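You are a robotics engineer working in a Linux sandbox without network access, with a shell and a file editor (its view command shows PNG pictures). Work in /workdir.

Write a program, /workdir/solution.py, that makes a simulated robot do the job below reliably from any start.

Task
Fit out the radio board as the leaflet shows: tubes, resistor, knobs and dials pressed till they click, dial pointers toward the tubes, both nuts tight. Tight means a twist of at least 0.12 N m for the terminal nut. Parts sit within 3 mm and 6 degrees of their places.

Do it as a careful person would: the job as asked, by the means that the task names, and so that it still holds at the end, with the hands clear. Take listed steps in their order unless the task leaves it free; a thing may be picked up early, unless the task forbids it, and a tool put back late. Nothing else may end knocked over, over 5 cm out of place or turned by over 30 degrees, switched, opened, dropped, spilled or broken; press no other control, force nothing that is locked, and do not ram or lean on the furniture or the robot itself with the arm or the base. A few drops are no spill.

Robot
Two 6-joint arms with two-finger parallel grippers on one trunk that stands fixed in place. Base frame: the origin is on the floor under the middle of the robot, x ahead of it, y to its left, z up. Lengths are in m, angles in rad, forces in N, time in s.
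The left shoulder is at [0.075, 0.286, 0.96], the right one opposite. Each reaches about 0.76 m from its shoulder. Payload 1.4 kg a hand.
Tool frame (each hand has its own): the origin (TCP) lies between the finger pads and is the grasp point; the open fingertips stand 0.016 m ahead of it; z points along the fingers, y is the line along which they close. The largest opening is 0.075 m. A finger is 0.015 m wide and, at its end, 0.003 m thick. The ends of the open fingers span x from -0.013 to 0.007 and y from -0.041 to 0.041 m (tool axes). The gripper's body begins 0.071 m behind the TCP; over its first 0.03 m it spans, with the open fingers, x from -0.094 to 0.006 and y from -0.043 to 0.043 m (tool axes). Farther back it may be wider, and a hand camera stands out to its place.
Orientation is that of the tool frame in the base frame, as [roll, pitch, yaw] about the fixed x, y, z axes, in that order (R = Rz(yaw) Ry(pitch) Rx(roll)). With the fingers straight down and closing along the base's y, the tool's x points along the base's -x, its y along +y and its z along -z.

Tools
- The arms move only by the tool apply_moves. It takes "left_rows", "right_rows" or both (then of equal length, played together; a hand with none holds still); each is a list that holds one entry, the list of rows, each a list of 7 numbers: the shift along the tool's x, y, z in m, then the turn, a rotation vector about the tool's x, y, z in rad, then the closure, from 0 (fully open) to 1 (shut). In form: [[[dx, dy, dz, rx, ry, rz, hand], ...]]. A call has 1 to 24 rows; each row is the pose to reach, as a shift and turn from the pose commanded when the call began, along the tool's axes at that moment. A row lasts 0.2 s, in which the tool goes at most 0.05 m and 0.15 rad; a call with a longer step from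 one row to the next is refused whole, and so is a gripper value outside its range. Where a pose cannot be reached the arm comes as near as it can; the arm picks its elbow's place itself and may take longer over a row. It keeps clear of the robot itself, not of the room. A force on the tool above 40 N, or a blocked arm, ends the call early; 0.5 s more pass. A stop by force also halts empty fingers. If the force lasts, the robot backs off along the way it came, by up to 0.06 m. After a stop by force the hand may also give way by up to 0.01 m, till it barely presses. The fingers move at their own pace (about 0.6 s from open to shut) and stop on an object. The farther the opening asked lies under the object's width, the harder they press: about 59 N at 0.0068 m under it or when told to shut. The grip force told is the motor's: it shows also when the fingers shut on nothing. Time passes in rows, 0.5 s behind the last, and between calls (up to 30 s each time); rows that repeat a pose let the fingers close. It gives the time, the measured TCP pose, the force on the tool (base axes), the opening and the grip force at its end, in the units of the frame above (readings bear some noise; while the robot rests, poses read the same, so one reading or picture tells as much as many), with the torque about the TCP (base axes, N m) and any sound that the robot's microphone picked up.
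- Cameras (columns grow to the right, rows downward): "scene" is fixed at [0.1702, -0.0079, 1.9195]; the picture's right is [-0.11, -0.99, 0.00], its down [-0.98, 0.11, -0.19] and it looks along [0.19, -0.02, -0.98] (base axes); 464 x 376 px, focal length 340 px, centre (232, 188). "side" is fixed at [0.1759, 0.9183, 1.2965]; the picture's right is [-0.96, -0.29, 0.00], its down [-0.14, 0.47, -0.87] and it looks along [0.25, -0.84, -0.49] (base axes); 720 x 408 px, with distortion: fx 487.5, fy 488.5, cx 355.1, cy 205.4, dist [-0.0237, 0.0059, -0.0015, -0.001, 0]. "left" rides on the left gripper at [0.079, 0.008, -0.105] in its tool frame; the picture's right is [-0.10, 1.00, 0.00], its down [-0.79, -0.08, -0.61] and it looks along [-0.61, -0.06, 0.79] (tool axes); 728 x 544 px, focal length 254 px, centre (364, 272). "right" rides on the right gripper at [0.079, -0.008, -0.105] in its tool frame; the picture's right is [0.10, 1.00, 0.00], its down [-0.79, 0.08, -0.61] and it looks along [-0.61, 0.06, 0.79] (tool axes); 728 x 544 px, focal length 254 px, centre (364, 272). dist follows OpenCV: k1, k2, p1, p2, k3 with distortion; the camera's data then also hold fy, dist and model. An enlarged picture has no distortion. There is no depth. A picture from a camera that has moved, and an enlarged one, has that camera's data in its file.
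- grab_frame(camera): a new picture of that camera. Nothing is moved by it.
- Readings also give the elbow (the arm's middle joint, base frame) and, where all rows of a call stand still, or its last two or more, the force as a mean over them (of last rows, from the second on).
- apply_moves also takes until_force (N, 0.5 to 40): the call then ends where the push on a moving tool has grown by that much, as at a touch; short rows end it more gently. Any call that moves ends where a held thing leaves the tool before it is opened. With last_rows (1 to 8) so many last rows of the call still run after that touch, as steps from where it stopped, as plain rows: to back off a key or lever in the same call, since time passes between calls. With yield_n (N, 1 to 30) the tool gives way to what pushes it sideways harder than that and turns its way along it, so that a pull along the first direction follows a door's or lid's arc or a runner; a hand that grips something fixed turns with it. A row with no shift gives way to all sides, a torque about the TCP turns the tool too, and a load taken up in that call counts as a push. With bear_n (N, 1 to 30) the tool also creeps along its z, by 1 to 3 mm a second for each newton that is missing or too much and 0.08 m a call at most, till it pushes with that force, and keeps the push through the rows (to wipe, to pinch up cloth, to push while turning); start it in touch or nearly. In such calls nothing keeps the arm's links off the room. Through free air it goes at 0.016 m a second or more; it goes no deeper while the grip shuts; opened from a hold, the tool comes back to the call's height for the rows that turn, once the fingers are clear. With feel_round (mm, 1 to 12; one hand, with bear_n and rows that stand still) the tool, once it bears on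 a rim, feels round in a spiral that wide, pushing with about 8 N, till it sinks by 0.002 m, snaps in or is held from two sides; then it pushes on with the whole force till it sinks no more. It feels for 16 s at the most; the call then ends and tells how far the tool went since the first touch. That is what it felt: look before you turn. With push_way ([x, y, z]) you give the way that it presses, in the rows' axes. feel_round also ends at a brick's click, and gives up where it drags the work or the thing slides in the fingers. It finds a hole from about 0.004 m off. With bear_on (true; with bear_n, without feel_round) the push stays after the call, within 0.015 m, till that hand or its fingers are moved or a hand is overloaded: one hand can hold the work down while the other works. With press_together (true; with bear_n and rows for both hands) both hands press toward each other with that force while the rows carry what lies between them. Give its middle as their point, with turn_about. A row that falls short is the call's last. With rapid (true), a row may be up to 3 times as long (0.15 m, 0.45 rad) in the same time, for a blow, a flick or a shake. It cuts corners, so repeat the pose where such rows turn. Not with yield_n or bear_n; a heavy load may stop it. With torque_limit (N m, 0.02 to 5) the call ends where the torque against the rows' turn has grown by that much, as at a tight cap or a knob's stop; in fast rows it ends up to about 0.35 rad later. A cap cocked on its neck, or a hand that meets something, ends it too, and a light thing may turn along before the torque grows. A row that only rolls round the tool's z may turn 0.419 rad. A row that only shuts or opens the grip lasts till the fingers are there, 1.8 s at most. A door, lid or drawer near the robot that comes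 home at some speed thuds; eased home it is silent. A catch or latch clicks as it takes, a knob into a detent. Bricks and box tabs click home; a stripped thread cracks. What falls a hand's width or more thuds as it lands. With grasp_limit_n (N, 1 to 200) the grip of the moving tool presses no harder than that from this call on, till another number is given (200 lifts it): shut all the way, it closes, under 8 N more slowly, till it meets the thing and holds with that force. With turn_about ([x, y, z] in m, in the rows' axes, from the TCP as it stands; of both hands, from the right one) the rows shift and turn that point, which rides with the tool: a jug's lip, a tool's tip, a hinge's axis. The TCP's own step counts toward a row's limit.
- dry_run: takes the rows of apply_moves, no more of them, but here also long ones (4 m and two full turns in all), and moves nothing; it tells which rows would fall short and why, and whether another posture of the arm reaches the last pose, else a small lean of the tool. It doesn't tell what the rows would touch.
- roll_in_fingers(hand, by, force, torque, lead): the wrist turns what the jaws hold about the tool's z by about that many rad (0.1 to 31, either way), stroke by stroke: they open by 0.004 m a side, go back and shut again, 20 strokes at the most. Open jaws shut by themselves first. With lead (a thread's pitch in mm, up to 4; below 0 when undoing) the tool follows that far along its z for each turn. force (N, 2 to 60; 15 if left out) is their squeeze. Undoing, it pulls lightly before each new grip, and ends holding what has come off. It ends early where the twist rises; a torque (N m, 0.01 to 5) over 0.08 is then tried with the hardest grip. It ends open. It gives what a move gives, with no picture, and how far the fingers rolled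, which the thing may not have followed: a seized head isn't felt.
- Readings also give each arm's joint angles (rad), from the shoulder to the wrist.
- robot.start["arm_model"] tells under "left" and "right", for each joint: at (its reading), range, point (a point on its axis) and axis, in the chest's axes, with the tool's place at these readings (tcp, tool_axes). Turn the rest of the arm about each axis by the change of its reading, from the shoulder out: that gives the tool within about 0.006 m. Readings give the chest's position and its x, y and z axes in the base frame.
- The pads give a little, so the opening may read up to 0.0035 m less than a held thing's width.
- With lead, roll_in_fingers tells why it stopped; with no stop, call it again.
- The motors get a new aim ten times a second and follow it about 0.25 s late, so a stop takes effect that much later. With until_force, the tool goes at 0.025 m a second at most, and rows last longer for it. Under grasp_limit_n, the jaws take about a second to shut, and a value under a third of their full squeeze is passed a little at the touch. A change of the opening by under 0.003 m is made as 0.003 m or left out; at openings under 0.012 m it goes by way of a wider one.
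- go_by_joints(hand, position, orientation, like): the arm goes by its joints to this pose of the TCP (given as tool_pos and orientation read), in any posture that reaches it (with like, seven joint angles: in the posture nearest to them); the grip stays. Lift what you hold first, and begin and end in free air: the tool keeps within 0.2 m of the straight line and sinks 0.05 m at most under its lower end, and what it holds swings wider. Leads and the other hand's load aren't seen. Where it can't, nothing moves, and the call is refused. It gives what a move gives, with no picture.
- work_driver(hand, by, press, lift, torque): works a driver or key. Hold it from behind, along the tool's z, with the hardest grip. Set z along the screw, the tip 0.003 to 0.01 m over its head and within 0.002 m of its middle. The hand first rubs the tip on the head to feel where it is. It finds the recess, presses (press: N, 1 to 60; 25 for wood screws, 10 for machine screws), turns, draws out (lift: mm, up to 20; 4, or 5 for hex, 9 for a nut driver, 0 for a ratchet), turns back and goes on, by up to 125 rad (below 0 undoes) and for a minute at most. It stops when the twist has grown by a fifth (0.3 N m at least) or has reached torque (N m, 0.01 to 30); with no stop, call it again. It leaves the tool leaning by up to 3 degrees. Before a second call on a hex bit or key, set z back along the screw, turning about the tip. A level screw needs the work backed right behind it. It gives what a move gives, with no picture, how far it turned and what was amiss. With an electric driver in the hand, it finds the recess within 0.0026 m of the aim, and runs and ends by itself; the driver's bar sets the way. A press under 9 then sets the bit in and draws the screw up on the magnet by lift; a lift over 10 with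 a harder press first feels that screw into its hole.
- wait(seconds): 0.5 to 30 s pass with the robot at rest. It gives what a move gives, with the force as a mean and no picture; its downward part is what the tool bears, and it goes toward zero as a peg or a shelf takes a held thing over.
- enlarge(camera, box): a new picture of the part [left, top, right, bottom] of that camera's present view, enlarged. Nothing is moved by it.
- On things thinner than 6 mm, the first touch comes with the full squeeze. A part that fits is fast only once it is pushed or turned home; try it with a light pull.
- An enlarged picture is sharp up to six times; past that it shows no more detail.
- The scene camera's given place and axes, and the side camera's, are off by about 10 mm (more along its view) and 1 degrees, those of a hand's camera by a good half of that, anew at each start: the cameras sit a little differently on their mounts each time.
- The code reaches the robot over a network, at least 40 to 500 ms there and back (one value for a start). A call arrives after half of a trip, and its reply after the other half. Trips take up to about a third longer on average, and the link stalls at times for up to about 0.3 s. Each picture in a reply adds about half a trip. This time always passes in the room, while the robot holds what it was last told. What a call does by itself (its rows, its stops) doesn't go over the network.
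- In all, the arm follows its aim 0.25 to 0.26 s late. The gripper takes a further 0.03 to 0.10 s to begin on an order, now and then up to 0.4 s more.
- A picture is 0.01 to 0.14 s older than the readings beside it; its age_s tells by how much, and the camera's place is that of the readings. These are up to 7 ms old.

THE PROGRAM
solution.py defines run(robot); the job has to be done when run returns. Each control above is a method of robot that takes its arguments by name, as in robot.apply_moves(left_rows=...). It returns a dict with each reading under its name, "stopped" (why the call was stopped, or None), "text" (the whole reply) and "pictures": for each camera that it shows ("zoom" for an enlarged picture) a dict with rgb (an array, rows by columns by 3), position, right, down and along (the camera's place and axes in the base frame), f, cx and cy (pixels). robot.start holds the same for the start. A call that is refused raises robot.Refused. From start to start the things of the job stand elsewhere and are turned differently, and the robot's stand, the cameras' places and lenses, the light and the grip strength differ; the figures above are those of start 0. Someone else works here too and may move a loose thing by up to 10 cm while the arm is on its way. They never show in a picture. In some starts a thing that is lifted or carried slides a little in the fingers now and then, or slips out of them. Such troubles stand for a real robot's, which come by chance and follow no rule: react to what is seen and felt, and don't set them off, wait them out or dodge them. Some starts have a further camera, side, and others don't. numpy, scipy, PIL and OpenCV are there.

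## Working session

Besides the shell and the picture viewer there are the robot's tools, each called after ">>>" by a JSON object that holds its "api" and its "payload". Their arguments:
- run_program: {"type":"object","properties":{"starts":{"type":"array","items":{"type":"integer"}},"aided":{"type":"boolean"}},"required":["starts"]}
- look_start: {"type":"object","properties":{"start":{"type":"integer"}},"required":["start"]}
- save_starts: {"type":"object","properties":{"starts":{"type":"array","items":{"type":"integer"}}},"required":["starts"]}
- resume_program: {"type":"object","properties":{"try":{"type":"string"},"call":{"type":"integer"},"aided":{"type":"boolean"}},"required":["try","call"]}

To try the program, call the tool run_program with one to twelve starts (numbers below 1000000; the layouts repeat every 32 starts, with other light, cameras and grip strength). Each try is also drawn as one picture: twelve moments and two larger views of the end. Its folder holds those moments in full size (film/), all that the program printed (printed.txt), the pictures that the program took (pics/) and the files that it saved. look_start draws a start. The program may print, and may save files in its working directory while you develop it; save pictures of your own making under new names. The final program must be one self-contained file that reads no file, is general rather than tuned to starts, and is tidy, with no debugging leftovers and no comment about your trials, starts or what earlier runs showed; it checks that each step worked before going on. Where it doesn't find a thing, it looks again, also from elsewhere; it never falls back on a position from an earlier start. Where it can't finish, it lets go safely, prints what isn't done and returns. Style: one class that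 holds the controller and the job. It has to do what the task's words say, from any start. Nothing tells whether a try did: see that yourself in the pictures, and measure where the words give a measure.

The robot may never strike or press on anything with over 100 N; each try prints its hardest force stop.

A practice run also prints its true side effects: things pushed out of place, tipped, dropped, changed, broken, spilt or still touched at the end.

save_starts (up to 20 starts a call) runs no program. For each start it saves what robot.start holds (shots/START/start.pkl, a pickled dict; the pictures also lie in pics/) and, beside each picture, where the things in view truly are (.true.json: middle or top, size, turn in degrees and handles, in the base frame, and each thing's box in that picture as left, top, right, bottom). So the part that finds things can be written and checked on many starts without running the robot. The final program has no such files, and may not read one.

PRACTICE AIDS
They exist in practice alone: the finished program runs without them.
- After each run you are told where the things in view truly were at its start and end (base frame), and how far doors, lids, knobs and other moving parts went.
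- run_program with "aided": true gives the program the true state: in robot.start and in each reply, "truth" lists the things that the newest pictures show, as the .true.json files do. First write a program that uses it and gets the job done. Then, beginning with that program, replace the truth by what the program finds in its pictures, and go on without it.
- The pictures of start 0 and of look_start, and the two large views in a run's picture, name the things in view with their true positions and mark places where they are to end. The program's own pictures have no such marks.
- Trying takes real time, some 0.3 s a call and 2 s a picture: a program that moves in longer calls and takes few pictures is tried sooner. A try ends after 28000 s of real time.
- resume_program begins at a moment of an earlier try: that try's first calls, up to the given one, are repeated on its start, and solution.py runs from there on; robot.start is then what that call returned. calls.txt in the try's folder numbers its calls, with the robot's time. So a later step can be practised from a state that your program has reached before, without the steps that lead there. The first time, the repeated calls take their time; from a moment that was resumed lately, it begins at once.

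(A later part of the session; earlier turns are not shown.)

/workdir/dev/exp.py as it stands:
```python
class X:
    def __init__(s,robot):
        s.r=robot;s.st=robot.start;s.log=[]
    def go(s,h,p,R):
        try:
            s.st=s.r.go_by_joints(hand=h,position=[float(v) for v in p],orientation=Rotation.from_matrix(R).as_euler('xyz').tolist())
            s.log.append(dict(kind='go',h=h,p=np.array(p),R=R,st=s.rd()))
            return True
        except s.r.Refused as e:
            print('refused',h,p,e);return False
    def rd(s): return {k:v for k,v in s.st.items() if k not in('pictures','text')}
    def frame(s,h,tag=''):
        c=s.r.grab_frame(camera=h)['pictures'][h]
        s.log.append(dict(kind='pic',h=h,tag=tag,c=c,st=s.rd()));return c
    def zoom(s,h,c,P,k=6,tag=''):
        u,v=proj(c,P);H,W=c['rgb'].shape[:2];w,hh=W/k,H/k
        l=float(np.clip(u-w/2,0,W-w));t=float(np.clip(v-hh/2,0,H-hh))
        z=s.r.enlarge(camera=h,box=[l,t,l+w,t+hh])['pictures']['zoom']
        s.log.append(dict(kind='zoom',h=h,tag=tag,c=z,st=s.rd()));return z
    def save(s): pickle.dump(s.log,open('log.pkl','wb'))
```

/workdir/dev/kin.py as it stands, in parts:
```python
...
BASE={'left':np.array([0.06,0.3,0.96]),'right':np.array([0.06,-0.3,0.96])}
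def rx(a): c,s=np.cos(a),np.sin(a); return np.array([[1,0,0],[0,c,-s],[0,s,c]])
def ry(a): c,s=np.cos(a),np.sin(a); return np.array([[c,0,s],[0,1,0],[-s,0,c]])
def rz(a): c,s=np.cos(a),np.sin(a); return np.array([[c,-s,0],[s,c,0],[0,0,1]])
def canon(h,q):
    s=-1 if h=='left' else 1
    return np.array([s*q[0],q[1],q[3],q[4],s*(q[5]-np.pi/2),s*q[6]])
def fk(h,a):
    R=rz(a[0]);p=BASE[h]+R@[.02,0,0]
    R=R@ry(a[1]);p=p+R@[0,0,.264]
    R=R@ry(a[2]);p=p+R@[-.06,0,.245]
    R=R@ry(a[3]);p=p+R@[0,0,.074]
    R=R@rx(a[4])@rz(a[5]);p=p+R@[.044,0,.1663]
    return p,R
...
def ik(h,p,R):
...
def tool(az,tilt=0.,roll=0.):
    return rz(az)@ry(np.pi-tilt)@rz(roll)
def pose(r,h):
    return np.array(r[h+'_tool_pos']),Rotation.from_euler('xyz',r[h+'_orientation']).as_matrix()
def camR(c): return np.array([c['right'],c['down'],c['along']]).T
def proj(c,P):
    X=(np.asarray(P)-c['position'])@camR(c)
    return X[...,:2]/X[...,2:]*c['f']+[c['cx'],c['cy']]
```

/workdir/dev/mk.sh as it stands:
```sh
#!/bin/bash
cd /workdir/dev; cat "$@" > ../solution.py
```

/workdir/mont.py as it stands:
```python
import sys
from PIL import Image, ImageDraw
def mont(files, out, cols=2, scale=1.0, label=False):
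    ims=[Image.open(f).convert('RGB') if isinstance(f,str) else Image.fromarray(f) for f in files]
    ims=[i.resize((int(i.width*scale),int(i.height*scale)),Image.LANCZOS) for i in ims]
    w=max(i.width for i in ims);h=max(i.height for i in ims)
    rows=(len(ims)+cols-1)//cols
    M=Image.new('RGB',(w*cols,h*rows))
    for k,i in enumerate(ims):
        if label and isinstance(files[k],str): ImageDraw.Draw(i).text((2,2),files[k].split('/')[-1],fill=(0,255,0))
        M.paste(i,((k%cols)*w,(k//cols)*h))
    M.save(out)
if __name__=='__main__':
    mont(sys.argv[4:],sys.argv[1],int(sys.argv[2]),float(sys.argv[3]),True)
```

```bash
cd /workdir/dev; cat >> exp.py <<'EOF'
    def rows(s,h,qs,grip=0.,**kw):
        p0,R0=fk(h,s.cmd);rows=[]
        for q in qs:
            p,R=fk(h,q);rows.append([*(R0.T@(p-p0)).tolist(),*Rotation.from_matrix(R0.T@R).as_rotvec().tolist(),grip])
        s.st=s.r.apply_moves(**{h+'_rows':[rows]},**kw);s.cmd=np.array(qs[-1])
        s.log.append(dict(kind='rows',h=h,cmd=s.cmd,st=s.rd()))
        return ik(h,*pose(s.st,h))
EOF
cat > e3.py <<'EOF'
def run(robot):
    x=X(robot);h='left'
    x.go('right',[.25,-.45,.97],tool(-.6))
    c=robot.start['pictures']['side'];T=np.array([.36,.45,.97])
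    d=T+[0,0,.06]-c['position'];d/=np.linalg.norm(d)
    zz=np.array([0,0,-1.]);zz-=d*(zz@d);zz/=np.linalg.norm(zz)
    for k,R in enumerate((np.c_[np.cross(-d,zz),-d,zz],np.c_[d,np.cross(zz,d),zz],np.c_[-d,np.cross(zz,-d),zz])):
        if x.go(h,T,R):
            x.zoom('side',c,T-R[:,2]*.07,2.3,tag=k)
            if k:
                x.cmd=ik(h,T,R);x.rows(h,[x.cmd]*4,1.);x.zoom('side',c,T-R[:,2]*.07,2.3,tag=k);x.rows(h,[x.cmd]*4,0.)
    p,R=np.array([.43,.1,.87]),tool(-.3,.2)
    x.go(h,p,R);q0=x.cmd=ik(h,p,R)
    print('after go',np.degrees(ik(h,*pose(x.st,h))-q0).round(2))
    for d in(0,.3,.6,.9,1.2,1.5,1.2,.9,.6,.3,0,-.3,-.6,-.9,-1.5,0):
        q=x.rows(h,[q0+np.radians(d)]);print(d,np.degrees(q-q0).round(2),x.st[h+'_wrist_force'])
    for n in(1,2):
      for s in(1,-1):
        x.rows(h,[q0+s*np.radians(2)]*2)
        A=np.radians([.3,.7,.7,.7,.7,.6])
        q=x.rows(h,[q0+A*a*(-1)**i*s for i,a in enumerate(np.linspace(1.5,.3,10)) for _ in range(n)]+[q0]);print('dither',n,np.degrees(q-q0).round(2),x.st[h+'_wrist_force'])
    x.st=robot.wait(seconds=5);print('wait',np.degrees(ik(h,*pose(x.st,h))-q0).round(2))
    for g in(0,.5,.8,1):
        x.rows(h,[q0]*3,g);c=x.frame(h,tag=g);print(x.st[h+'_width'])
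    x.save()
EOF
./mk.sh kin.py exp.py e3.py
```

```text
(no output)
```

>>> {"api": "run_program", "payload": {"starts": [0]}}

```text
start 0: the program ran to its end; ended at 76 s after 47 calls; force stops 0; side effects: none; picture: runs/007_start0/film.png
truly, at the start (base frame, m): radio board middle [0.435, -0.05, 0.762], turned -90.0 degrees; green coil middle [0.608, -0.25, 0.768], turned -116.0 degrees; red coil middle [0.596, -0.031, 0.768], turned 5.0 degrees; blue coil middle [0.399, -0.43, 0.768], turned -20.0 degrees; copper shield can middle [0.334, 0.409, 0.773], turned -88.0 degrees; copper shield can middle [0.39, 0.277, 0.773], turned -152.0 degrees; silvered amplifier tube middle [0.594, 0.052, 0.758], turned -160.0 degrees; silvered amplifier tube middle [0.3, 0.214, 0.758], turned -92.0 degrees; silvered amplifier tube middle [0.46, 0.475, 0.758], turned 54.0 degrees; amber detector tube middle [0.666, 0.358, 0.758], turned 30.0 degrees; silvered amplifier tube middle [0.262, 0.037, 0.758], turned -97.0 degrees; tuning dial middle [0.605, -0.143, 0.752], turned 125.0 degrees; tuning dial middle [0.413, -0.508, 0.752], turned 104.0 degrees; rheostat knob middle [0.67, -0.329, 0.75], turned -115.0 degrees; rheostat knob middle [0.29, -0.475, 0.75], turned -32.0 degrees; terminal nut middle [0.725, -0.327, 0.746], turned -146.0 degrees
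truly, at the end (base frame, m): radio board middle [0.435, -0.05, 0.762], turned -90.0 degrees; green coil middle [0.608, -0.25, 0.768], turned -116.0 degrees; red coil middle [0.596, -0.031, 0.768], turned 5.0 degrees; blue coil middle [0.399, -0.43, 0.768], turned -20.0 degrees; copper shield can middle [0.334, 0.409, 0.773], turned -88.0 degrees; copper shield can middle [0.39, 0.277, 0.773], turned -152.0 degrees; silvered amplifier tube middle [0.594, 0.052, 0.758], turned -160.0 degrees; silvered amplifier tube middle [0.3, 0.214, 0.758], turned -92.0 degrees; silvered amplifier tube middle [0.46, 0.475, 0.758], turned 54.0 degrees; amber detector tube middle [0.666, 0.358, 0.758], turned 30.0 degrees; silvered amplifier tube middle [0.262, 0.037, 0.758], turned -97.0 degrees; tuning dial middle [0.605, -0.143, 0.752], turned 125.0 degrees; tuning dial middle [0.413, -0.508, 0.752], turned 104.0 degrees; rheostat knob middle [0.67, -0.329, 0.75], turned -115.0 degrees; rheostat knob middle [0.29, -0.475, 0.75], turned -32.0 degrees; terminal nut middle [0.725, -0.327, 0.746], turned -146.0 degrees
after go [-0.28 -0.47  0.2  -0.17 -0.14  0.17]
0 [-0.29 -0.38  0.2  -0.12 -0.24  0.15] [-1.3, 1.3, 0.3]
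0.3 [ 0.24 -0.02  0.44  0.31  0.11  0.3 ] [0.9, -2.1, 0.5]
0.6 [0.42 0.11 0.73 0.26 0.34 0.52] [2.0, 0.1, 1.3]
0.9 [0.69 0.62 0.95 0.71 0.57 0.58] [0.4, -0.4, 0.5]
1.2 [1.01 0.84 1.12 0.99 0.78 0.71] [1.9, -0.9, 1.4]
1.5 [1.3  1.21 1.34 1.23 1.01 1.32] [5.6, -2.5, 0.8]
1.2 [1.34 1.25 1.19 1.32 1.13 1.36] [4.8, -3.0, -0.1]
0.9 [0.97 1.12 1.16 0.9  0.79 0.94] [-1.4, 1.0, -0.5]
0.6 [0.82 0.84 0.79 0.65 0.63 0.93] [5.6, -1.7, -0.7]
0.3 [0.45 0.68 0.44 0.34 0.62 0.7 ] [-2.0, 1.6, 0.5]
0 [0.16 0.51 0.25 0.31 0.2  0.09] [-4.7, 2.4, -2.7]
-0.3 [-0.08 -0.02 -0.17 -0.37  0.16  0.03] [-1.7, 2.3, -0.8]
-0.6 [-0.32 -0.25 -0.48 -0.32 -0.02 -0.35] [-3.6, 2.1, -0.7]
-0.9 [-0.67 -0.75 -0.61 -1.05 -0.53 -0.57] [9.1, -4.9, 1.1]
-1.5 [-1.34 -1.01 -1.65 -1.1  -1.33 -1.32] [5.1, -1.9, -0.1]
0 [-0.2  -0.66  0.24 -0.36 -0.19 -0.02] [6.3, -3.4, 0.4]
dither 1 [-0.11  0.02 -0.11  0.34 -0.08 -0.19] [-8.1, 3.7, -1.8]
dither 1 [ 0.02  0.15 -0.06  0.07  0.08  0.1 ] [-2.0, 1.8, -1.1]
dither 2 [ 0.06  0.15 -0.03 -0.07  0.07 -0.13] [-4.2, 1.8, -0.6]
dither 2 [-0.2   0.18 -0.25  0.32 -0.07 -0.12] [-7.2, 3.5, -2.5]
wait [-0.07  0.16 -0.29  0.32 -0.06 -0.04]
0.0747
0.0377
0.0147
0.0
```

```bash
cd /workdir/dev; python3 - <<'EOF'
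from kin import *
import sys;sys.path.append('..')
from mont import mont
L=pickle.load(open('../runs/007_start0/log.pkl','rb'))
for l in L:
    if l['kind']=='rows':
        p,R=pose(l['st'],'left');pc,Rc=fk('left',l['cmd']);print(l['st']['time_s'],((p-pc)*1e3).round(1),np.degrees(Rotation.from_matrix(R@Rc.T).as_rotvec()).round(2),l['st']['left_ft_torque'])
Z=[l for l in L if l['kind']=='zoom'];ims=[]
for l in Z:
    c=l['c'];im=c['rgb'].copy();p,R=pose(l['st'],'left')
    im=(255*(im/255.)**.7).astype(np.uint8)
    for x in(-.1,-.05,0,.05,.1):
        for z in(0,-.05,-.1,-.15):
            P=p+R@([x,0,z] if l['tag']==0 else [0,x,z]);cv2.drawMarker(im,tuple(proj(c,P).astype(int).tolist()),(0,255,0),0,6)
    ims.append(im)
mont(ims[:4],'../tmp/a.png',2,1.3)
mont([l['c']['rgb'] for l in L if l['kind']=='pic'],'../tmp/b.png',2,.9)
EOF
```

```text
8.2 [-0.1 -0.5 -0.4] [-0.23  0.11  0.05] [0.01, 0.0, -0.02]
11.0 [ 0.  -0.6 -0.3] [-0.28  0.08 -0.18] [0.02, 0.04, 0.0]
16.0 [-0.6  0.5  0.2] [0.02 0.09 0.08] [0.01, 0.03, 0.0]
18.8 [-0.6  0.4  0.3] [0.02 0.09 0.14] [0.03, 0.03, 0.01]
21.6 [-0.6 -1.2  1.8] [ 0.09 -0.39 -0.39] [-0.01, -0.05, -0.01]
22.7 [-0.2  0.2  1.6] [ 0.09 -0.23 -0.02] [-0.02, 0.02, 0.06]
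23.8 [ 1.1 -1.2  2.8] [-0.11 -0.73 -0.06] [0.07, 0.05, 0.0]
25.0 [ 0.6 -1.1  1.7] [ 0.06 -0.5   0.16] [0.08, 0.03, 0.01]
26.1 [ 1.6 -1.4  2.7] [ 0.01 -0.75  0.35] [0.1, 0.03, 0.06]
27.2 [ 2.3 -1.3  2.5] [ 0.09 -0.85  0.04] [0.01, 0.02, 0.07]
28.3 [ 0.1  1.4 -0.3] [ 0.16  0.1  -0.01] [0.11, -0.01, 0.11]
29.5 [-1.2  1.6 -2.5] [0.32 0.37 0.04] [-0.01, 0.0, -0.03]
30.6 [-0.7  2.3 -2.4] [ 0.24  0.42 -0.12] [-0.01, 0.08, -0.01]
31.8 [-1.2  1.1 -3.2] [ 0.05  0.62 -0.31] [0.01, 0.13, -0.11]
33.0 [-2.8  2.2 -4.6] [0.34 1.03 0.03] [-0.04, -0.03, 0.01]
34.1 [-0.5  0.9 -2.5] [-0.17  0.5  -0.2 ] [-0.05, 0.03, -0.06]
35.2 [-1.8  1.7 -3.1] [-0.09  0.91 -0.09] [0.01, 0.12, -0.02]
36.4 [-0.5  1.4 -2.3] [-0.1   0.4  -0.18] [-0.06, 0.14, -0.02]
37.6 [-1.   1.5 -3. ] [ 0.27  0.7  -0.06] [-0.05, 0.07, 0.03]
38.7 [ 0.7 -1.4  3.6] [-0.21 -0.78 -0.14] [0.04, 0.07, -0.02]
40.1 [1.4 0.8 1.3] [-0.01 -0.53 -0.02] [0.01, -0.03, -0.01]
43.2 [-1.1 -0.2  0.3] [0.15 0.19 0.1 ] [-0.01, -0.09, 0.0]
44.6 [-1.3  1.3 -4.4] [ 0.2   0.81 -0.16] [-0.03, 0.05, -0.01]
47.8 [-0.2  0.1 -0.8] [ 0.03  0.17 -0.1 ] [-0.05, -0.05, 0.0]
49.2 [ 2.  -2.4  1.5] [-0.01 -0.53 -0.13] [-0.03, -0.12, -0.02]
54.4 [ 0.3  0.  -0.9] [-0.07  0.08  0.18] [0.02, -0.08, 0.04]
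55.7 [-2.1 -0.1 -2.6] [ 0.17  0.7  -0.1 ] [-0.05, 0.13, 0.05]
60.8 [-0.9 -1.1 -0.2] [ 0.15  0.19 -0.07] [-0.07, -0.11, -0.01]
68.2 [-0.2 -0.3  0.1] [ 0.14  0.14 -0.02] [0.04, -0.04, 0.0]
70.6 [-0.2 -0.3  0.1] [ 0.14  0.14 -0.02] [0.02, 0.01, 0.0]
72.9 [-0.2 -0.3  0.1] [ 0.14  0.14 -0.02] [-0.04, -0.02, 0.01]
75.4 [-0.2 -0.3  0.1] [ 0.14  0.14 -0.02] [0.01, 0.0, -0.05]
```

View /workdir/tmp/a.png

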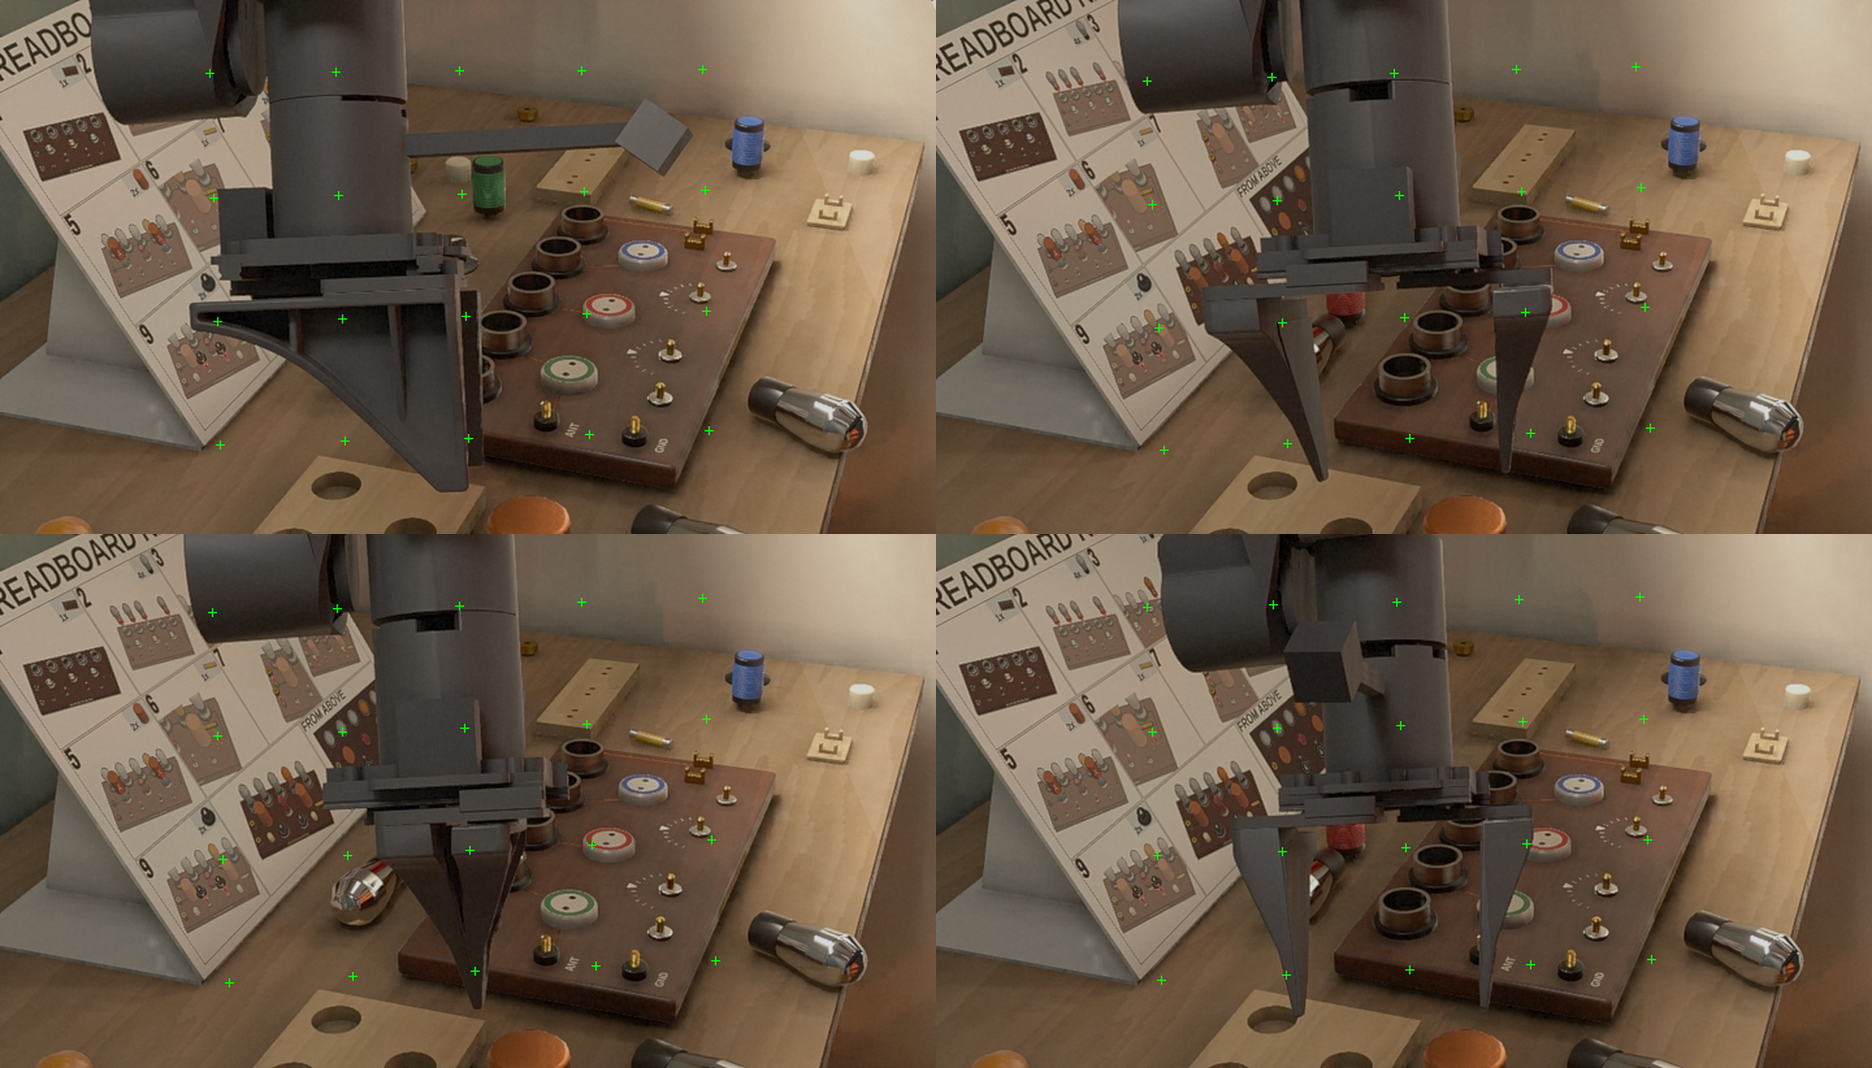

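View /workdir/tmp/b.png

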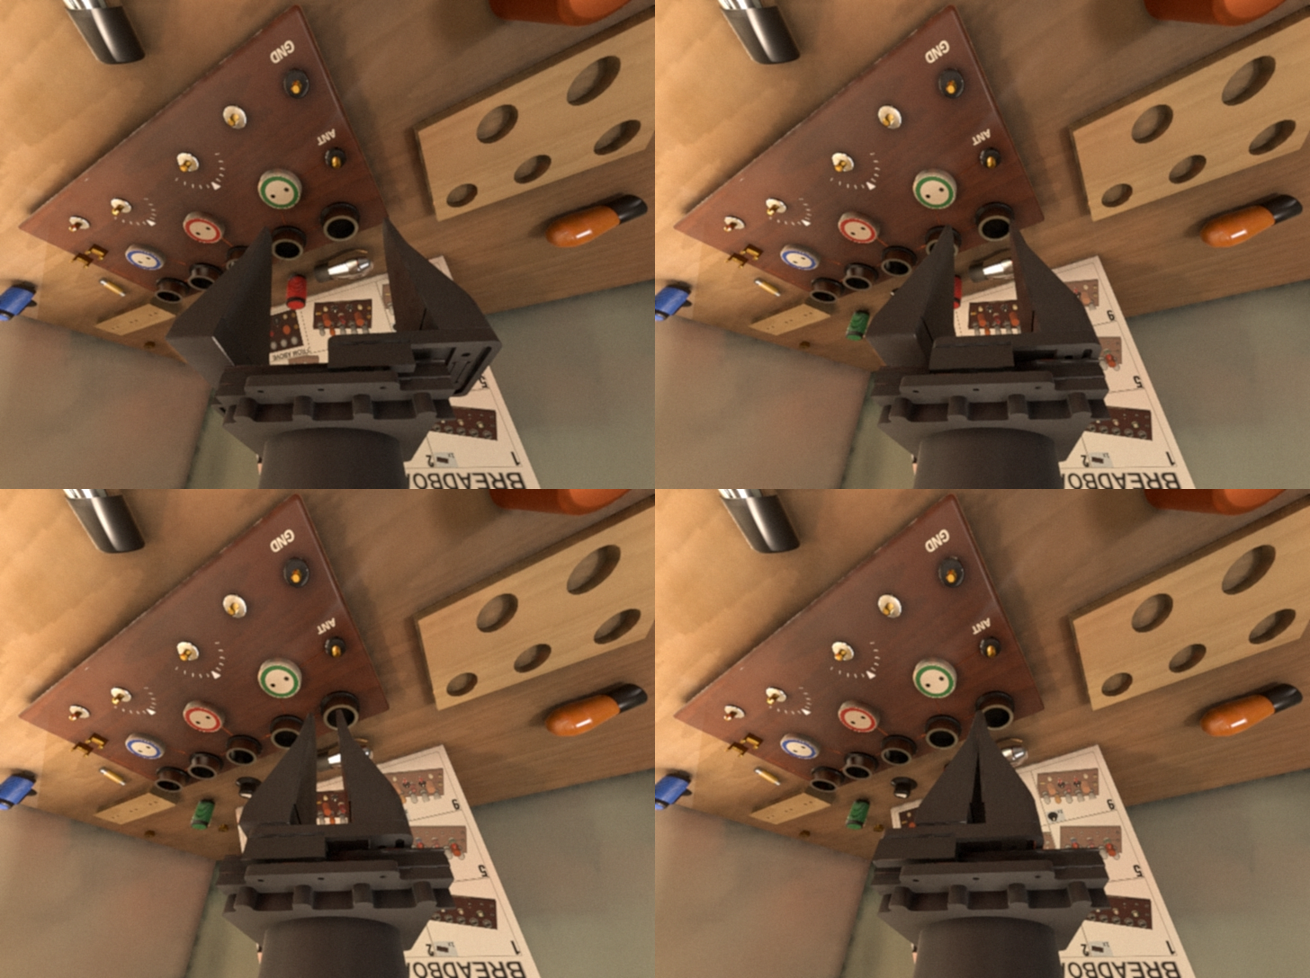

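```bash
cd /workdir/dev; cat > e4.py <<'EOF'
def run(robot):
    x=X(robot);h='left'
    x.go('right',[.25,-.45,.97],tool(-.6))
    p,R=np.array([.43,.1,.87]),tool(-.3,.2)
    x.go(h,p,R);q0=x.cmd=ik(h,p,R)
    def rep(tag):
        a,B=pose(x.st,h);b,_=fk(h,x.cmd);print(tag,np.degrees(ik(h,a,B)-x.cmd).round(2),((a-b)*1e3).round(1),x.st[h+'_wrist_force'])
    for i in range(3): x.rows(h,[q0]);rep('hold')
    for i in range(2): x.st=robot.wait(seconds=1);rep('wait')
    x.rows(h,[q0]*10);rep('hold10')
    up=[ik(h,p+[0,0,z],R) for z in(.01,.02,.03)]
    for n in(0,0,0,3,3,10,10):
        x.rows(h,up+up[::-1]+[q0]*(1+n));rep(f'down{n}')
    slow=[ik(h,p+[0,0,z],R) for z in(.01,.008,.006,.004,.002,0)]
    for n in(0,0,0):
        x.rows(h,slow);rep('slow')
    for d in([.001,0,0],[.002,0,0],[.003,0,0],[.002,0,0],[.001,0,0],[0,0,0],[0,.001,0],[0,.002,0],[0,.003,0],[0,.002,0],[0,.001,0],[0,0,0]):
        x.rows(h,[ik(h,p+d,R)]);rep(str(d))
    for k in range(8):
        x.rows(h,[ik(h,p-[0,0,.002*(k+1)],R)]);rep('z')
    x.save()
EOF
./mk.sh kin.py exp.py e4.py
```

```text
(no output)
```

>>> {"api": "run_program", "payload": {"starts": [0]}}

```text
start 0: the program ran to its end; ended at 64 s after 38 calls; force stops 0; side effects: none; picture: runs/008_start0/film.png
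truly, at the start (base frame, m): radio board middle [0.435, -0.05, 0.762], turned -90.0 degrees; green coil middle [0.608, -0.25, 0.768], turned -116.0 degrees; red coil middle [0.596, -0.031, 0.768], turned 5.0 degrees; blue coil middle [0.399, -0.43, 0.768], turned -20.0 degrees; copper shield can middle [0.334, 0.409, 0.773], turned -88.0 degrees; copper shield can middle [0.39, 0.277, 0.773], turned -152.0 degrees; silvered amplifier tube middle [0.594, 0.052, 0.758], turned -160.0 degrees; silvered amplifier tube middle [0.3, 0.214, 0.758], turned -92.0 degrees; silvered amplifier tube middle [0.46, 0.475, 0.758], turned 54.0 degrees; amber detector tube middle [0.666, 0.358, 0.758], turned 30.0 degrees; silvered amplifier tube middle [0.262, 0.037, 0.758], turned -97.0 degrees; tuning dial middle [0.605, -0.143, 0.752], turned 125.0 degrees; tuning dial middle [0.413, -0.508, 0.752], turned 104.0 degrees; rheostat knob middle [0.67, -0.329, 0.75], turned -115.0 degrees; rheostat knob middle [0.29, -0.475, 0.75], turned -32.0 degrees; terminal nut middle [0.725, -0.327, 0.746], turned -146.0 degrees
truly, at the end (base frame, m): radio board middle [0.435, -0.05, 0.762], turned -90.0 degrees; green coil middle [0.608, -0.25, 0.768], turned -116.0 degrees; red coil middle [0.596, -0.031, 0.768], turned 5.0 degrees; blue coil middle [0.399, -0.43, 0.768], turned -20.0 degrees; copper shield can middle [0.334, 0.409, 0.773], turned -88.0 degrees; copper shield can middle [0.39, 0.277, 0.773], turned -152.0 degrees; silvered amplifier tube middle [0.594, 0.052, 0.758], turned -160.0 degrees; silvered amplifier tube middle [0.3, 0.214, 0.758], turned -92.0 degrees; silvered amplifier tube middle [0.46, 0.475, 0.758], turned 54.0 degrees; amber detector tube middle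 [0.666, 0.358, 0.758], turned 30.0 degrees; silvered amplifier tube middle [0.262, 0.037, 0.758], turned -97.0 degrees; tuning dial middle [0.605, -0.143, 0.752], turned 125.0 degrees; tuning dial middle [0.413, -0.508, 0.752], turned 104.0 degrees; rheostat knob middle [0.67, -0.329, 0.75], turned -115.0 degrees; rheostat knob middle [0.29, -0.475, 0.75], turned -32.0 degrees; terminal nut middle [0.725, -0.327, 0.746], turned -146.0 degrees
02  0.3   0.02] [-1.4  0.8 -2.3] [0.6, 0.5, -0.4]
hold10 [ 0.12  0.16  0.26 -0.    0.3   0.02] [-1.4  0.8 -2.2] [-0.4, 0.2, 0.0]
down0 [ 0.18 -0.2  -0.4   0.3   0.35  0.11] [ 1.2 -0.2  3.1] [2.6, -1.4, 1.5]
down0 [ 0.2  -0.41 -0.19  0.31  0.3   0.13] [0.6 0.5 3.7] [-5.4, 3.3, 0.9]
down0 [ 0.15 -0.41 -0.21  0.22  0.28  0.14] [0.9 0.  3.8] [0.2, 0.8, 1.5]
down3 [ 0.05 -0.44 -0.14  0.18  0.26  0.04] [ 0.4 -0.6  3.7] [0.4, -0.4, 0.3]
down3 [ 0.05 -0.34 -0.24  0.29  0.3   0.15] [ 0.3 -0.6  3.4] [-0.4, -0.2, 1.4]
down10 [ 0.06 -0.23 -0.3   0.35  0.32  0.16] [ 0.2 -0.5  2.9] [0.0, 0.3, 1.0]
down10 [ 0.07 -0.44 -0.2   0.34  0.31  0.17] [ 0.1 -0.3  3.9] [-0.2, 1.2, 1.7]
slow [ 0.02 -0.33 -0.35  0.39  0.29  0.12] [ 0.3 -0.9  3.8] [0.6, 0.7, 1.3]
slow [-0.02 -0.35 -0.43  0.49  0.31  0.2 ] [ 0.2 -1.1  4.3] [1.6, 0.0, 1.2]
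slow [ 0.11 -0.25 -0.17  0.24  0.33  0.21] [ 0.2 -0.1  2.5] [-1.3, 0.4, 0.3]
[0.001, 0, 0] [-0.02 -0.28  0.11  0.19  0.23  0.07] [-1.2 -0.2  1.5] [-7.6, 3.7, -0.9]
[0.002, 0, 0] [ 0.01 -0.45  0.53 -0.06  0.23  0.1 ] [-1.9  0.4  0.9] [-7.6, 4.9, -0.9]
[0.003, 0, 0] [-0.04 -0.52  0.48 -0.01  0.27  0.05] [-2.  -0.1  1.6] [-1.9, 0.4, 0.1]
[0.002, 0, 0] [ 0.04 -0.46  0.37 -0.14  0.24  0.08] [-0.8 -0.   1.6] [0.1, 0.6, 0.5]
[0.001, 0, 0] [ 0.07 -0.26  0.03  0.01  0.25  0.11] [ 0.1 -0.2  1.7] [0.3, -1.0, 0.9]
[0, 0, 0] [ 0.03  0.03 -0.04  0.14  0.26  0.11] [-0.6 -0.2  0. ] [-4.3, 1.6, -1.3]
[0, 0.001, 0] [ 0.09  0.13 -0.13  0.19  0.28  0.17] [-0.3  0.1 -0.3] [1.8, -1.7, 0.7]
[0, 0.002, 0] [-0.06  0.24 -0.3   0.24  0.25  0.02] [-0.4 -1.1 -0.4] [0.9, -1.3, -0.3]
[0, 0.003, 0] [-0.03  0.26 -0.01  0.06  0.16  0.04] [-0.9 -0.3 -1.8] [6.8, -4.2, -1.0]
[0, 0.002, 0] [0.04 0.28 0.04 0.11 0.21 0.17] [-1.1  0.4 -2.1] [0.7, -0.7, 0.9]
[0, 0.001, 0] [0.08 0.17 0.03 0.03 0.31 0.27] [-0.6  0.2 -1.3] [-1.7, 0.7, -0.6]
[0, 0, 0] [ 0.08 -0.06  0.25 -0.08  0.29  0.27] [-0.9  0.4 -0.7] [1.6, -0.5, 0.4]
z [ 0.07 -0.08 -0.13  0.33  0.29  0.27] [-0.6  0.2  1.1] [-0.9, 0.0, -0.5]
z [ 0.18 -0.23 -0.32  0.38  0.31  0.38] [0.7 0.4 3. ] [5.7, -3.9, 0.4]
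z [ 0.05 -0.01 -0.68  0.41  0.27  0.26] [ 1.6 -1.1  3. ] [-0.5, 0.5, 0.8]
z [ 0.1  -0.17 -0.32  0.33  0.3   0.31] [ 0.6 -0.2  2.6] [1.3, -0.1, 0.9]
z [ 0.14 -0.35 -0.08  0.26  0.31  0.35] [0.1 0.4 2.8] [4.3, -3.2, 2.0]
z [ 0.08 -0.23 -0.32  0.38  0.29  0.28] [ 0.4 -0.3  3. ] [-3.2, 2.5, -0.7]
z [ 0.02 -0.34 -0.26  0.2   0.3   0.24] [ 0.8 -1.   3.5] [0.4, 0.3, 1.5]
z [ 0.14 -0.37 -0.07  0.14  0.34  0.35] [0.5 0.1 2.9] [-0.6, 0.3, 0.4]
```

```bash
cd /workdir/dev; cat >> kin.py <<'EOF'
def jac(h,a,pt=None):
    P=[];A=[]
    P.append(BASE[h]);A.append([0,0,1.]);R=rz(a[0]);p=BASE[h]+R@[.02,0,0]
    P.append(p);A.append(R[:,1]);R=R@ry(a[1]);p=p+R@[0,0,.264]
    P.append(p);A.append(R[:,1]);R=R@ry(a[2]);p=p+R@[-.06,0,.245]
    P.append(p);A.append(R[:,1]);R=R@ry(a[3]);p=p+R@[0,0,.074]
    P.append(p);A.append(R[:,0]);R=R@rx(a[4]);P.append(p);A.append(R[:,2]);R=R@rz(a[5]);p=p+R@[.044,0,.1663]
    A=np.array(A);return np.vstack([np.cross(A,(p if pt is None else pt)-np.array(P)).T,A.T])
EOF
cat > e5.py <<'EOF'
def run(robot):
    x=X(robot);h='left';KP=np.array([80,80,80,20,20,20.])
    x.go('right',[.25,-.45,.97],tool(-.6))
    for R in(tool(-.3,0),rz(-.2)@tool(0,.5,.7)):
        p=np.array([.54,.42,.80]) if R[2,2]>-.99 else np.array([.27,.30,.80])
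        x.go(h,p+[0,0,.12],R);x.cmd=ik(h,p+[0,0,.12],R)
        x.rows(h,[ik(h,p+[0,0,z],R) for z in(.09,.06,.03,0,-.02,-.03,-.04,-.045,-.048)],1.)
        q=x.rows(h,[x.cmd],1.,);print(pose(x.st,h)[0])
        for F in([0,0,-3],[0,0,-6],[0,0,-12],[3,0,-12],[-3,0,-12],[0,3,-12],[0,-3,-12],[0,0,-20],[0,0,-3]):
            c=q+jac(h,q).T@np.r_[F,0,0,0]/KP;c0=x.cmd
            q1=x.rows(h,[c0+(c-c0)*s for s in(.33,.66,1,1,1)],1.)
            w=np.r_[x.st[h+'_mean force'],x.st[h+'_ft_torque']]
            print(F,np.degrees(c-q1).round(1),(jac(h,q1).T@w).round(2),w[:3],((fk(h,q1)[0]-fk(h,q)[0])*1e3).round(1))
        x.rows(h,[ik(h,p+[0,0,z],R) for z in(-.04,-.02,0)],1.)
        x.rows(h,[ik(h,p+[0,0,z],R) for z in(-.02,-.04,-.06,-.08)],1.,until_force=6.)
        print(x.st['stopped'],pose(x.st,h)[0],x.st[h+'_wrist_force'],[k for k in x.st if not k.startswith(('left_','right_','chest'))])
        x.cmd=ik(h,*pose(x.st,h));p1=pose(x.st,h)[0]
        x.rows(h,[ik(h,p1+[0,0,z],pose(x.st,h)[1]) for z in(.03,.06,.09)],1.);print(pose(x.st,h)[0]-p1)
    x.save()
EOF
./mk.sh kin.py exp.py e5.py
```

```text
(no output)
```

>>> {"api": "run_program", "payload": {"starts": [0]}}

```text
start 0: the program ran to its end; ended at 59 s after 31 calls; force stops 0; side effects: none; picture: runs/009_start0/film.png
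truly, at the start (base frame, m): radio board middle [0.435, -0.05, 0.762], turned -90.0 degrees; green coil middle [0.608, -0.25, 0.768], turned -116.0 degrees; red coil middle [0.596, -0.031, 0.768], turned 5.0 degrees; blue coil middle [0.399, -0.43, 0.768], turned -20.0 degrees; copper shield can middle [0.334, 0.409, 0.773], turned -88.0 degrees; copper shield can middle [0.39, 0.277, 0.773], turned -152.0 degrees; silvered amplifier tube middle [0.594, 0.052, 0.758], turned -160.0 degrees; silvered amplifier tube middle [0.3, 0.214, 0.758], turned -92.0 degrees; silvered amplifier tube middle [0.46, 0.475, 0.758], turned 54.0 degrees; amber detector tube middle [0.666, 0.358, 0.758], turned 30.0 degrees; silvered amplifier tube middle [0.262, 0.037, 0.758], turned -97.0 degrees; tuning dial middle [0.605, -0.143, 0.752], turned 125.0 degrees; tuning dial middle [0.413, -0.508, 0.752], turned 104.0 degrees; rheostat knob middle [0.67, -0.329, 0.75], turned -115.0 degrees; rheostat knob middle [0.29, -0.475, 0.75], turned -32.0 degrees; terminal nut middle [0.725, -0.327, 0.746], turned -146.0 degrees
truly, at the end (base frame, m): radio board middle [0.435, -0.05, 0.762], turned -90.0 degrees; green coil middle [0.608, -0.25, 0.768], turned -116.0 degrees; red coil middle [0.596, -0.031, 0.768], turned 5.0 degrees; blue coil middle [0.399, -0.43, 0.768], turned -20.0 degrees; copper shield can middle [0.334, 0.409, 0.773], turned -88.0 degrees; copper shield can middle [0.39, 0.277, 0.773], turned -152.0 degrees; silvered amplifier tube middle [0.594, 0.052, 0.758], turned -160.0 degrees; silvered amplifier tube middle [0.3, 0.214, 0.758], turned -92.0 degrees; silvered amplifier tube middle [0.46, 0.475, 0.758], turned 54.0 degrees; amber detector tube middle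 [0.666, 0.358, 0.758], turned 30.0 degrees; silvered amplifier tube middle [0.262, 0.037, 0.758], turned -97.0 degrees; tuning dial middle [0.605, -0.143, 0.752], turned 125.0 degrees; tuning dial middle [0.413, -0.508, 0.752], turned 104.0 degrees; rheostat knob middle [0.67, -0.329, 0.75], turned -115.0 degrees; rheostat knob middle [0.29, -0.475, 0.75], turned -32.0 degrees; terminal nut middle [0.725, -0.327, 0.746], turned -146.0 degrees
 -12] [-0.   0.9  0.2 -3.8  0.4  0.1] [-0.07 -1.35 -0.28  0.6  -0.08 -0.03] [-1.18 -0.34  8.15] [ 0.7  0.2 -0.2]
[-3, 0, -12] [ 0.1  1.6  2.1  0.1  0.6 -0.1] [ 0.03 -2.98 -2.91 -0.46 -0.13  0.09] [ 4.2   0.29 11.38] [-1.1 -0.1 -0.6]
[0, 3, -12] [ 0.4  1.4  1.  -1.5 -0.6  0.4] [-0.49 -1.54 -1.28 -0.05  0.26 -0.1 ] [ 1.37 -2.42  6.63] [-0.   1.4 -0.3]
[0, -3, -12] [-0.1  1.4  0.9 -1.7  1.9 -0.3] [ 0.35 -2.11 -1.75 -0.15 -0.31  0.06] [1.99 1.51 8.71] [-0.2 -1.1 -0.4]
[0, 0, -20] [ 0.2  2.4  1.5 -2.3  1.   0.1] [-0.05 -3.43 -2.1   0.34 -0.17 -0.04] [ 0.91 -0.44 16.36] [-0.  -0.  -0.9]
[0, 0, -3] [ 0.1  0.3  0.4 -0.5  0.4  0.1] [-0.12 -0.5  -0.77 -0.3  -0.01 -0.02] [ 1.47 -0.59  1.1 ] [0.2 0.6 0.2]
stopped in row 3 (left hand): the force on the tool changed by as much as was asked; the commanded pose now lies on the row's line, as far along as the tool got [0.2694 0.3009 0.7551] [-2.4, 0.9, 3.2] ['stopped', 'text', 'time_s', "left joints allow a turn about the tool's z of", 'stopped in row 3 (left hand)', 'pictures']
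[-0.001   0.0006  0.086 ]
[0.5419 0.4215 0.7598]
[0, 0, -3] [-0.   1.1  0.3  1.   0.2 -0.2] [ 0.07 -0.99 -0.25  0.08 -0.04 -0.06] [-1.26 -0.27  2.69] [-0.7  0.4 -0.2]
[0, 0, -6] [-0.   2.   1.1  1.7  0.2 -0.3] [-0.16 -2.35 -0.7   0.07  0.04 -0.03] [-2.53 -0.98  6.11] [-0.7  0.3 -1.2]
[0, 0, -12] [-0.   3.9  2.2  3.4  0.4 -0.5] [-0.07 -6.16 -3.88 -1.27 -0.04  0.21] [ 0.74  0.08 12.72] [-1.8  0.6 -2.9]
[3, 0, -12] [-0.2  3.5  1.4  1.5  0.8 -0.2] [ 0.18 -3.9  -0.94  0.28 -0.14 -0.05] [-5.23 -0.96 10.49] [-1.2 -0.4 -2.3]
[-3, 0, -12] [ 0.1  4.3  2.8  5.5  0.1 -0.7] [-0.15 -6.7  -4.35 -1.49  0.    0.26] [ 1.24  0.1  13.63] [-2.8  1.4 -3.5]
[0, 3, -12] [ 0.7  3.8  2.   3.1 -0.9 -0.3] [-1.22 -4.96 -2.21 -0.35  0.31  0.06] [-2.17 -3.03 11.78] [-2.   3.5 -2.7]
[0, -3, -12] [-0.9  4.   2.3  4.   1.6 -0.8] [ 1.23 -6.06 -3.9  -1.29 -0.44  0.26] [ 0.46  2.75 12.47] [-1.4 -1.8 -3.2]
[0, 0, -20] [ 0.   6.5  3.5  5.7  0.8 -1.1] [ 0.09 -9.76 -5.59 -1.64 -0.16  0.22] [-0.92 -0.14 21.06] [-3.4  0.5 -5.2]
[0, 0, -3] [ 0.1  1.   0.6  0.7  0.4 -0.4] [ 0.09 -0.12  0.94  0.7  -0.09 -0.09] [-3.8  -0.78  1.83] [-0.5  0.4 -0.4]
stopped in row 2 (left hand): the force on the tool changed by as much as was asked; the commanded pose now lies on the row's line, as far along as the tool got [0.5402 0.421  0.7791] [-0.9, -1.0, -0.2] ['stopped', 'text', 'time_s', "left joints allow a turn about the tool's z of", 'stopped in row 2 (left hand)', 'pictures']
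[-0.0023 -0.0004  0.0881]
```

```bash
cd /workdir/dev; head -8 ../runs/009_start0/printed.txt; python3 - <<'EOF'
from kin import *
D=[]
for f in('009','007','008'):
  for l in pickle.load(open(f'../runs/{f}_start0/log.pkl','rb')):
    if l['kind']=='rows' and 'left_mean force' in l['st'] and not l['st']['stopped']:
        st=l['st'];q=ik('left',*pose(st,'left'));w=np.r_[st['left_mean force'],st['left_ft_torque']]
        D.append(np.r_[l['cmd']-q,-jac('left',q).T@w])
        if f=='009': print(np.degrees(D[-1][:6]).round(1),D[-1][6:].round(2),w[3:])
D=np.array(D)
for j in range(6):
    k=np.polyfit(D[:,j],D[:,6+j],1);print(j,k,np.std(D[:,6+j]-np.polyval(k,D[:,j])).round(3))
EOF
```

```text
[0.2707 0.3016 0.7549]
[0, 0, -3] [ 0.1  0.4  0.3 -0.5  0.2  0.1] [-0.05 -0.29  0.23  0.35  0.   -0.01] [-1.14 -0.2   2.61] [-0.1  0.   0.1]
[0, 0, -6] [-0.1  0.8  0.4 -0.7  0.2 -0. ] [-0.28 -1.24 -0.85  0.08  0.08 -0.01] [ 0.58 -1.16  5.78] [ 0.1  0.5 -0.2]
[0, 0, -12] [-0.   1.5  0.8 -1.3  0.4 -0. ] [ 0.06 -2.17 -1.34  0.27 -0.14 -0.  ] [ 0.7   0.18 10.62] [-0.   0.1 -0.6]
[3, 0, -12] [-0.   0.9  0.2 -3.8  0.4  0.1] [-0.07 -1.35 -0.28  0.6  -0.08 -0.03] [-1.18 -0.34  8.15] [ 0.7  0.2 -0.2]
[-3, 0, -12] [ 0.1  1.6  2.1  0.1  0.6 -0.1] [ 0.03 -2.98 -2.91 -0.46 -0.13  0.09] [ 4.2   0.29 11.38] [-1.1 -0.1 -0.6]
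[0, 3, -12] [ 0.4  1.4  1.  -1.5 -0.6  0.4] [-0.49 -1.54 -1.28 -0.05  0.26 -0.1 ] [ 1.37 -2.42  6.63] [-0.   1.4 -0.3]
[0, -3, -12] [-0.1  1.4  0.9 -1.7  1.9 -0.3] [ 0.35 -2.11 -1.75 -0.15 -0.31  0.06] [1.99 1.51 8.71] [-0.2 -1.1 -0.4]
[-0.2  0.7  0.1 -0.6  0.3 -0. ] [-0.    0.63  0.39 -0.03  0.02  0.05] [ 0.01 -0.06  0.04]
[ 0.1  0.4  0.3 -0.5  0.2  0.1] [ 0.05  0.29 -0.23 -0.35 -0.    0.01] [ 0.01 -0.03 -0.01]
[-0.1  0.8  0.4 -0.7  0.2 -0. ] [ 0.28  1.24  0.85 -0.08 -0.08  0.01] [ 0.04 -0.01 -0.03]
[-0.   1.5  0.8 -1.3  0.4 -0. ] [-0.06  2.17  1.34 -0.27  0.14  0.  ] [-0.02 -0.01  0.02]
[-0.   0.9  0.2 -3.8  0.4  0.1] [ 0.07  1.35  0.28 -0.6   0.08  0.03] [ 0.05 -0.03  0.  ]
[ 0.1  1.6  2.1  0.1  0.6 -0.1] [-0.03  2.98  2.91  0.46  0.13 -0.09] [-0.09  0.04 -0.02]
[ 0.4  1.4  1.  -1.5 -0.6  0.4] [ 0.49  1.54  1.28  0.05 -0.26  0.1 ] [0.05 0.02 0.02]
[-0.1  1.4  0.9 -1.7  1.9 -0.3] [-0.35  2.11  1.75  0.15  0.31 -0.06] [-0.06 -0.06  0.03]
[ 0.2  2.4  1.5 -2.3  1.   0.1] [ 0.05  3.43  2.1  -0.34  0.17  0.04] [ 0.02 -0.13  0.04]
[ 0.1  0.3  0.4 -0.5  0.4  0.1] [0.12 0.5  0.77 0.3  0.01 0.02] [0.08 0.01 0.01]
[-0.1  0.8  0.7 -1.3  0.1  0. ] [-0.21  1.48  0.74  0.14  0.11 -0.01] [0.01 0.06 0.03]
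[-0.   1.1  0.3  1.   0.2 -0.2] [-0.07  0.99  0.25 -0.08  0.04  0.06] [-0.01  0.03  0.05]
[-0.   2.   1.1  1.7  0.2 -0.3] [ 0.16  2.35  0.7  -0.07 -0.04  0.03] [-0.02  0.01  0.  ]
[-0.   3.9  2.2  3.4  0.4 -0.5] [ 0.07  6.16  3.88  1.27  0.04 -0.21] [-0.01  0.04 -0.02]
[-0.2  3.5  1.4  1.5  0.8 -0.2] [-0.18  3.9   0.94 -0.28  0.14  0.05] [0.02 0.02 0.01]
[ 0.1  4.3  2.8  5.5  0.1 -0.7] [ 0.15  6.7   4.35  1.49 -0.   -0.26] [-0.02  0.01 -0.05]
[ 0.7  3.8  2.   3.1 -0.9 -0.3] [ 1.22  4.96  2.21  0.35 -0.31 -0.06] [ 0.04  0.08 -0.04]
[-0.9  4.   2.3  4.   1.6 -0.8] [-1.23  6.06  3.9   1.29  0.44 -0.26] [-0.06  0.07 -0.04]
[ 0.   6.5  3.5  5.7  0.8 -1.1] [-0.09  9.76  5.59  1.64  0.16 -0.22] [0.   0.03 0.04]
[ 0.1  1.   0.6  0.7  0.4 -0.4] [-0.09  0.12 -0.94 -0.7   0.09  0.09] [ 0.06 -0.01  0.  ]
0 [73.8046  0.003 ] 0.161
1 [82.3477  0.0007] 0.455
2 [85.7681 -0.107 ] 0.569
3 [12.1149  0.0857] 0.355
4 [11.4419 -0.0019] 0.067
5 [14.1092  0.0195] 0.06
```

```bash
cd /workdir/dev; df -h /workdir | tail -1; python3 - <<'EOF'
from kin import *
V=pickle.load(open('/tmp/V2.pkl','rb'))
for s in(0,6,7):
  for h in('left','right'):
    o=[]
    for v in V:
        if v['start']==s and v['h']==h:
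            p,R=pose(v['st'],h);c=v['c'];U,_,Vt=np.linalg.svd(camR(c))
            a=canon(h,v['st'][h+'_joint angles'])
            o.append(np.r_[R.T@(c['position']-p)*1e3,np.degrees(Rotation.from_matrix(R.T@U@Vt).as_rotvec()),np.degrees(a-ik(h,p,R))])
    o=np.array(o);print(s,h,o.mean(0).round(2),o.std(0).round(2))
for s in range(4):
    st=pickle.load(open(f'../shots/{s}/start.pkl','rb'))
    for h in('left','right'):
        p,R=pose(st,h);c=st['pictures'][h];U,_,Vt=np.linalg.svd(camR(c));print(s,h,R.T@(c['position']-p)*1e3,np.degrees(Rotation.from_matrix(R.T@U@Vt).as_rotvec()))
EOF
```

```text
/dev/vda        252G  2.4G   79G   3% /
0 left [  79.56    8.06 -104.69  -28.45  -31.37   91.79    0.01   -0.01    0.01    0.      0.02    0.03] [0.73 0.96 0.43 0.09 0.13 0.09 0.03 0.05 0.09 0.07 0.05 0.05]
0 right [  78.55   -8.67 -103.6   -30.52  -27.74   81.11    0.02   -0.01    0.      0.      0.02    0.01] [0.66 0.69 0.41 0.12 0.12 0.1  0.04 0.05 0.07 0.07 0.05 0.05]
6 left [  79.68    7.67 -104.82  -28.45  -31.38   91.78   -0.01    0.01   -0.04    0.03   -0.03   -0.01] [0.64 0.49 0.26 0.06 0.06 0.07 0.04 0.04 0.06 0.06 0.05 0.05]
6 right [  78.86   -7.65 -103.75  -30.55  -27.75   81.06   -0.     -0.01    0.02   -0.01   -0.01    0.01] [0.63 0.62 0.39 0.06 0.09 0.05 0.04 0.05 0.06 0.08 0.06 0.05]
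7 left [  79.59    7.76 -104.78  -28.47  -31.35   91.79   -0.01    0.01   -0.01    0.01    0.01    0.01] [0.49 0.71 0.25 0.08 0.1  0.07 0.04 0.07 0.08 0.07 0.04 0.05]
7 right [  78.77   -7.99 -103.72  -30.6   -27.78   81.09    0.      0.01    0.      0.03    0.01    0.01] [0.48 0.78 0.43 0.07 0.13 0.09 0.03 0.06 0.06 0.07 0.04 0.04]
0 left [  79.3442    8.7121 -104.2397] [-28.4876 -31.4407  91.7322]
0 right [  77.9091   -8.7484 -103.6739] [-30.5606 -27.7143  81.0895]
1 left [  79.5826    6.6363 -104.3637] [-28.5174 -31.3074  91.6793]
1 right [  79.6961   -6.1532 -104.2234] [-30.5732 -27.7667  81.125 ]
2 left [  79.7311    7.4041 -104.7843] [-28.3582 -31.2496  91.7252]
2 right [  78.7101   -6.5609 -104.082 ] [-30.4997 -27.6713  81.0308]
3 left [  79.8965    7.5555 -104.4288] [-28.453  -31.4059  91.6767]
3 right [  78.8911   -6.3118 -104.0607] [-30.6065 -27.8255  81.109 ]
```

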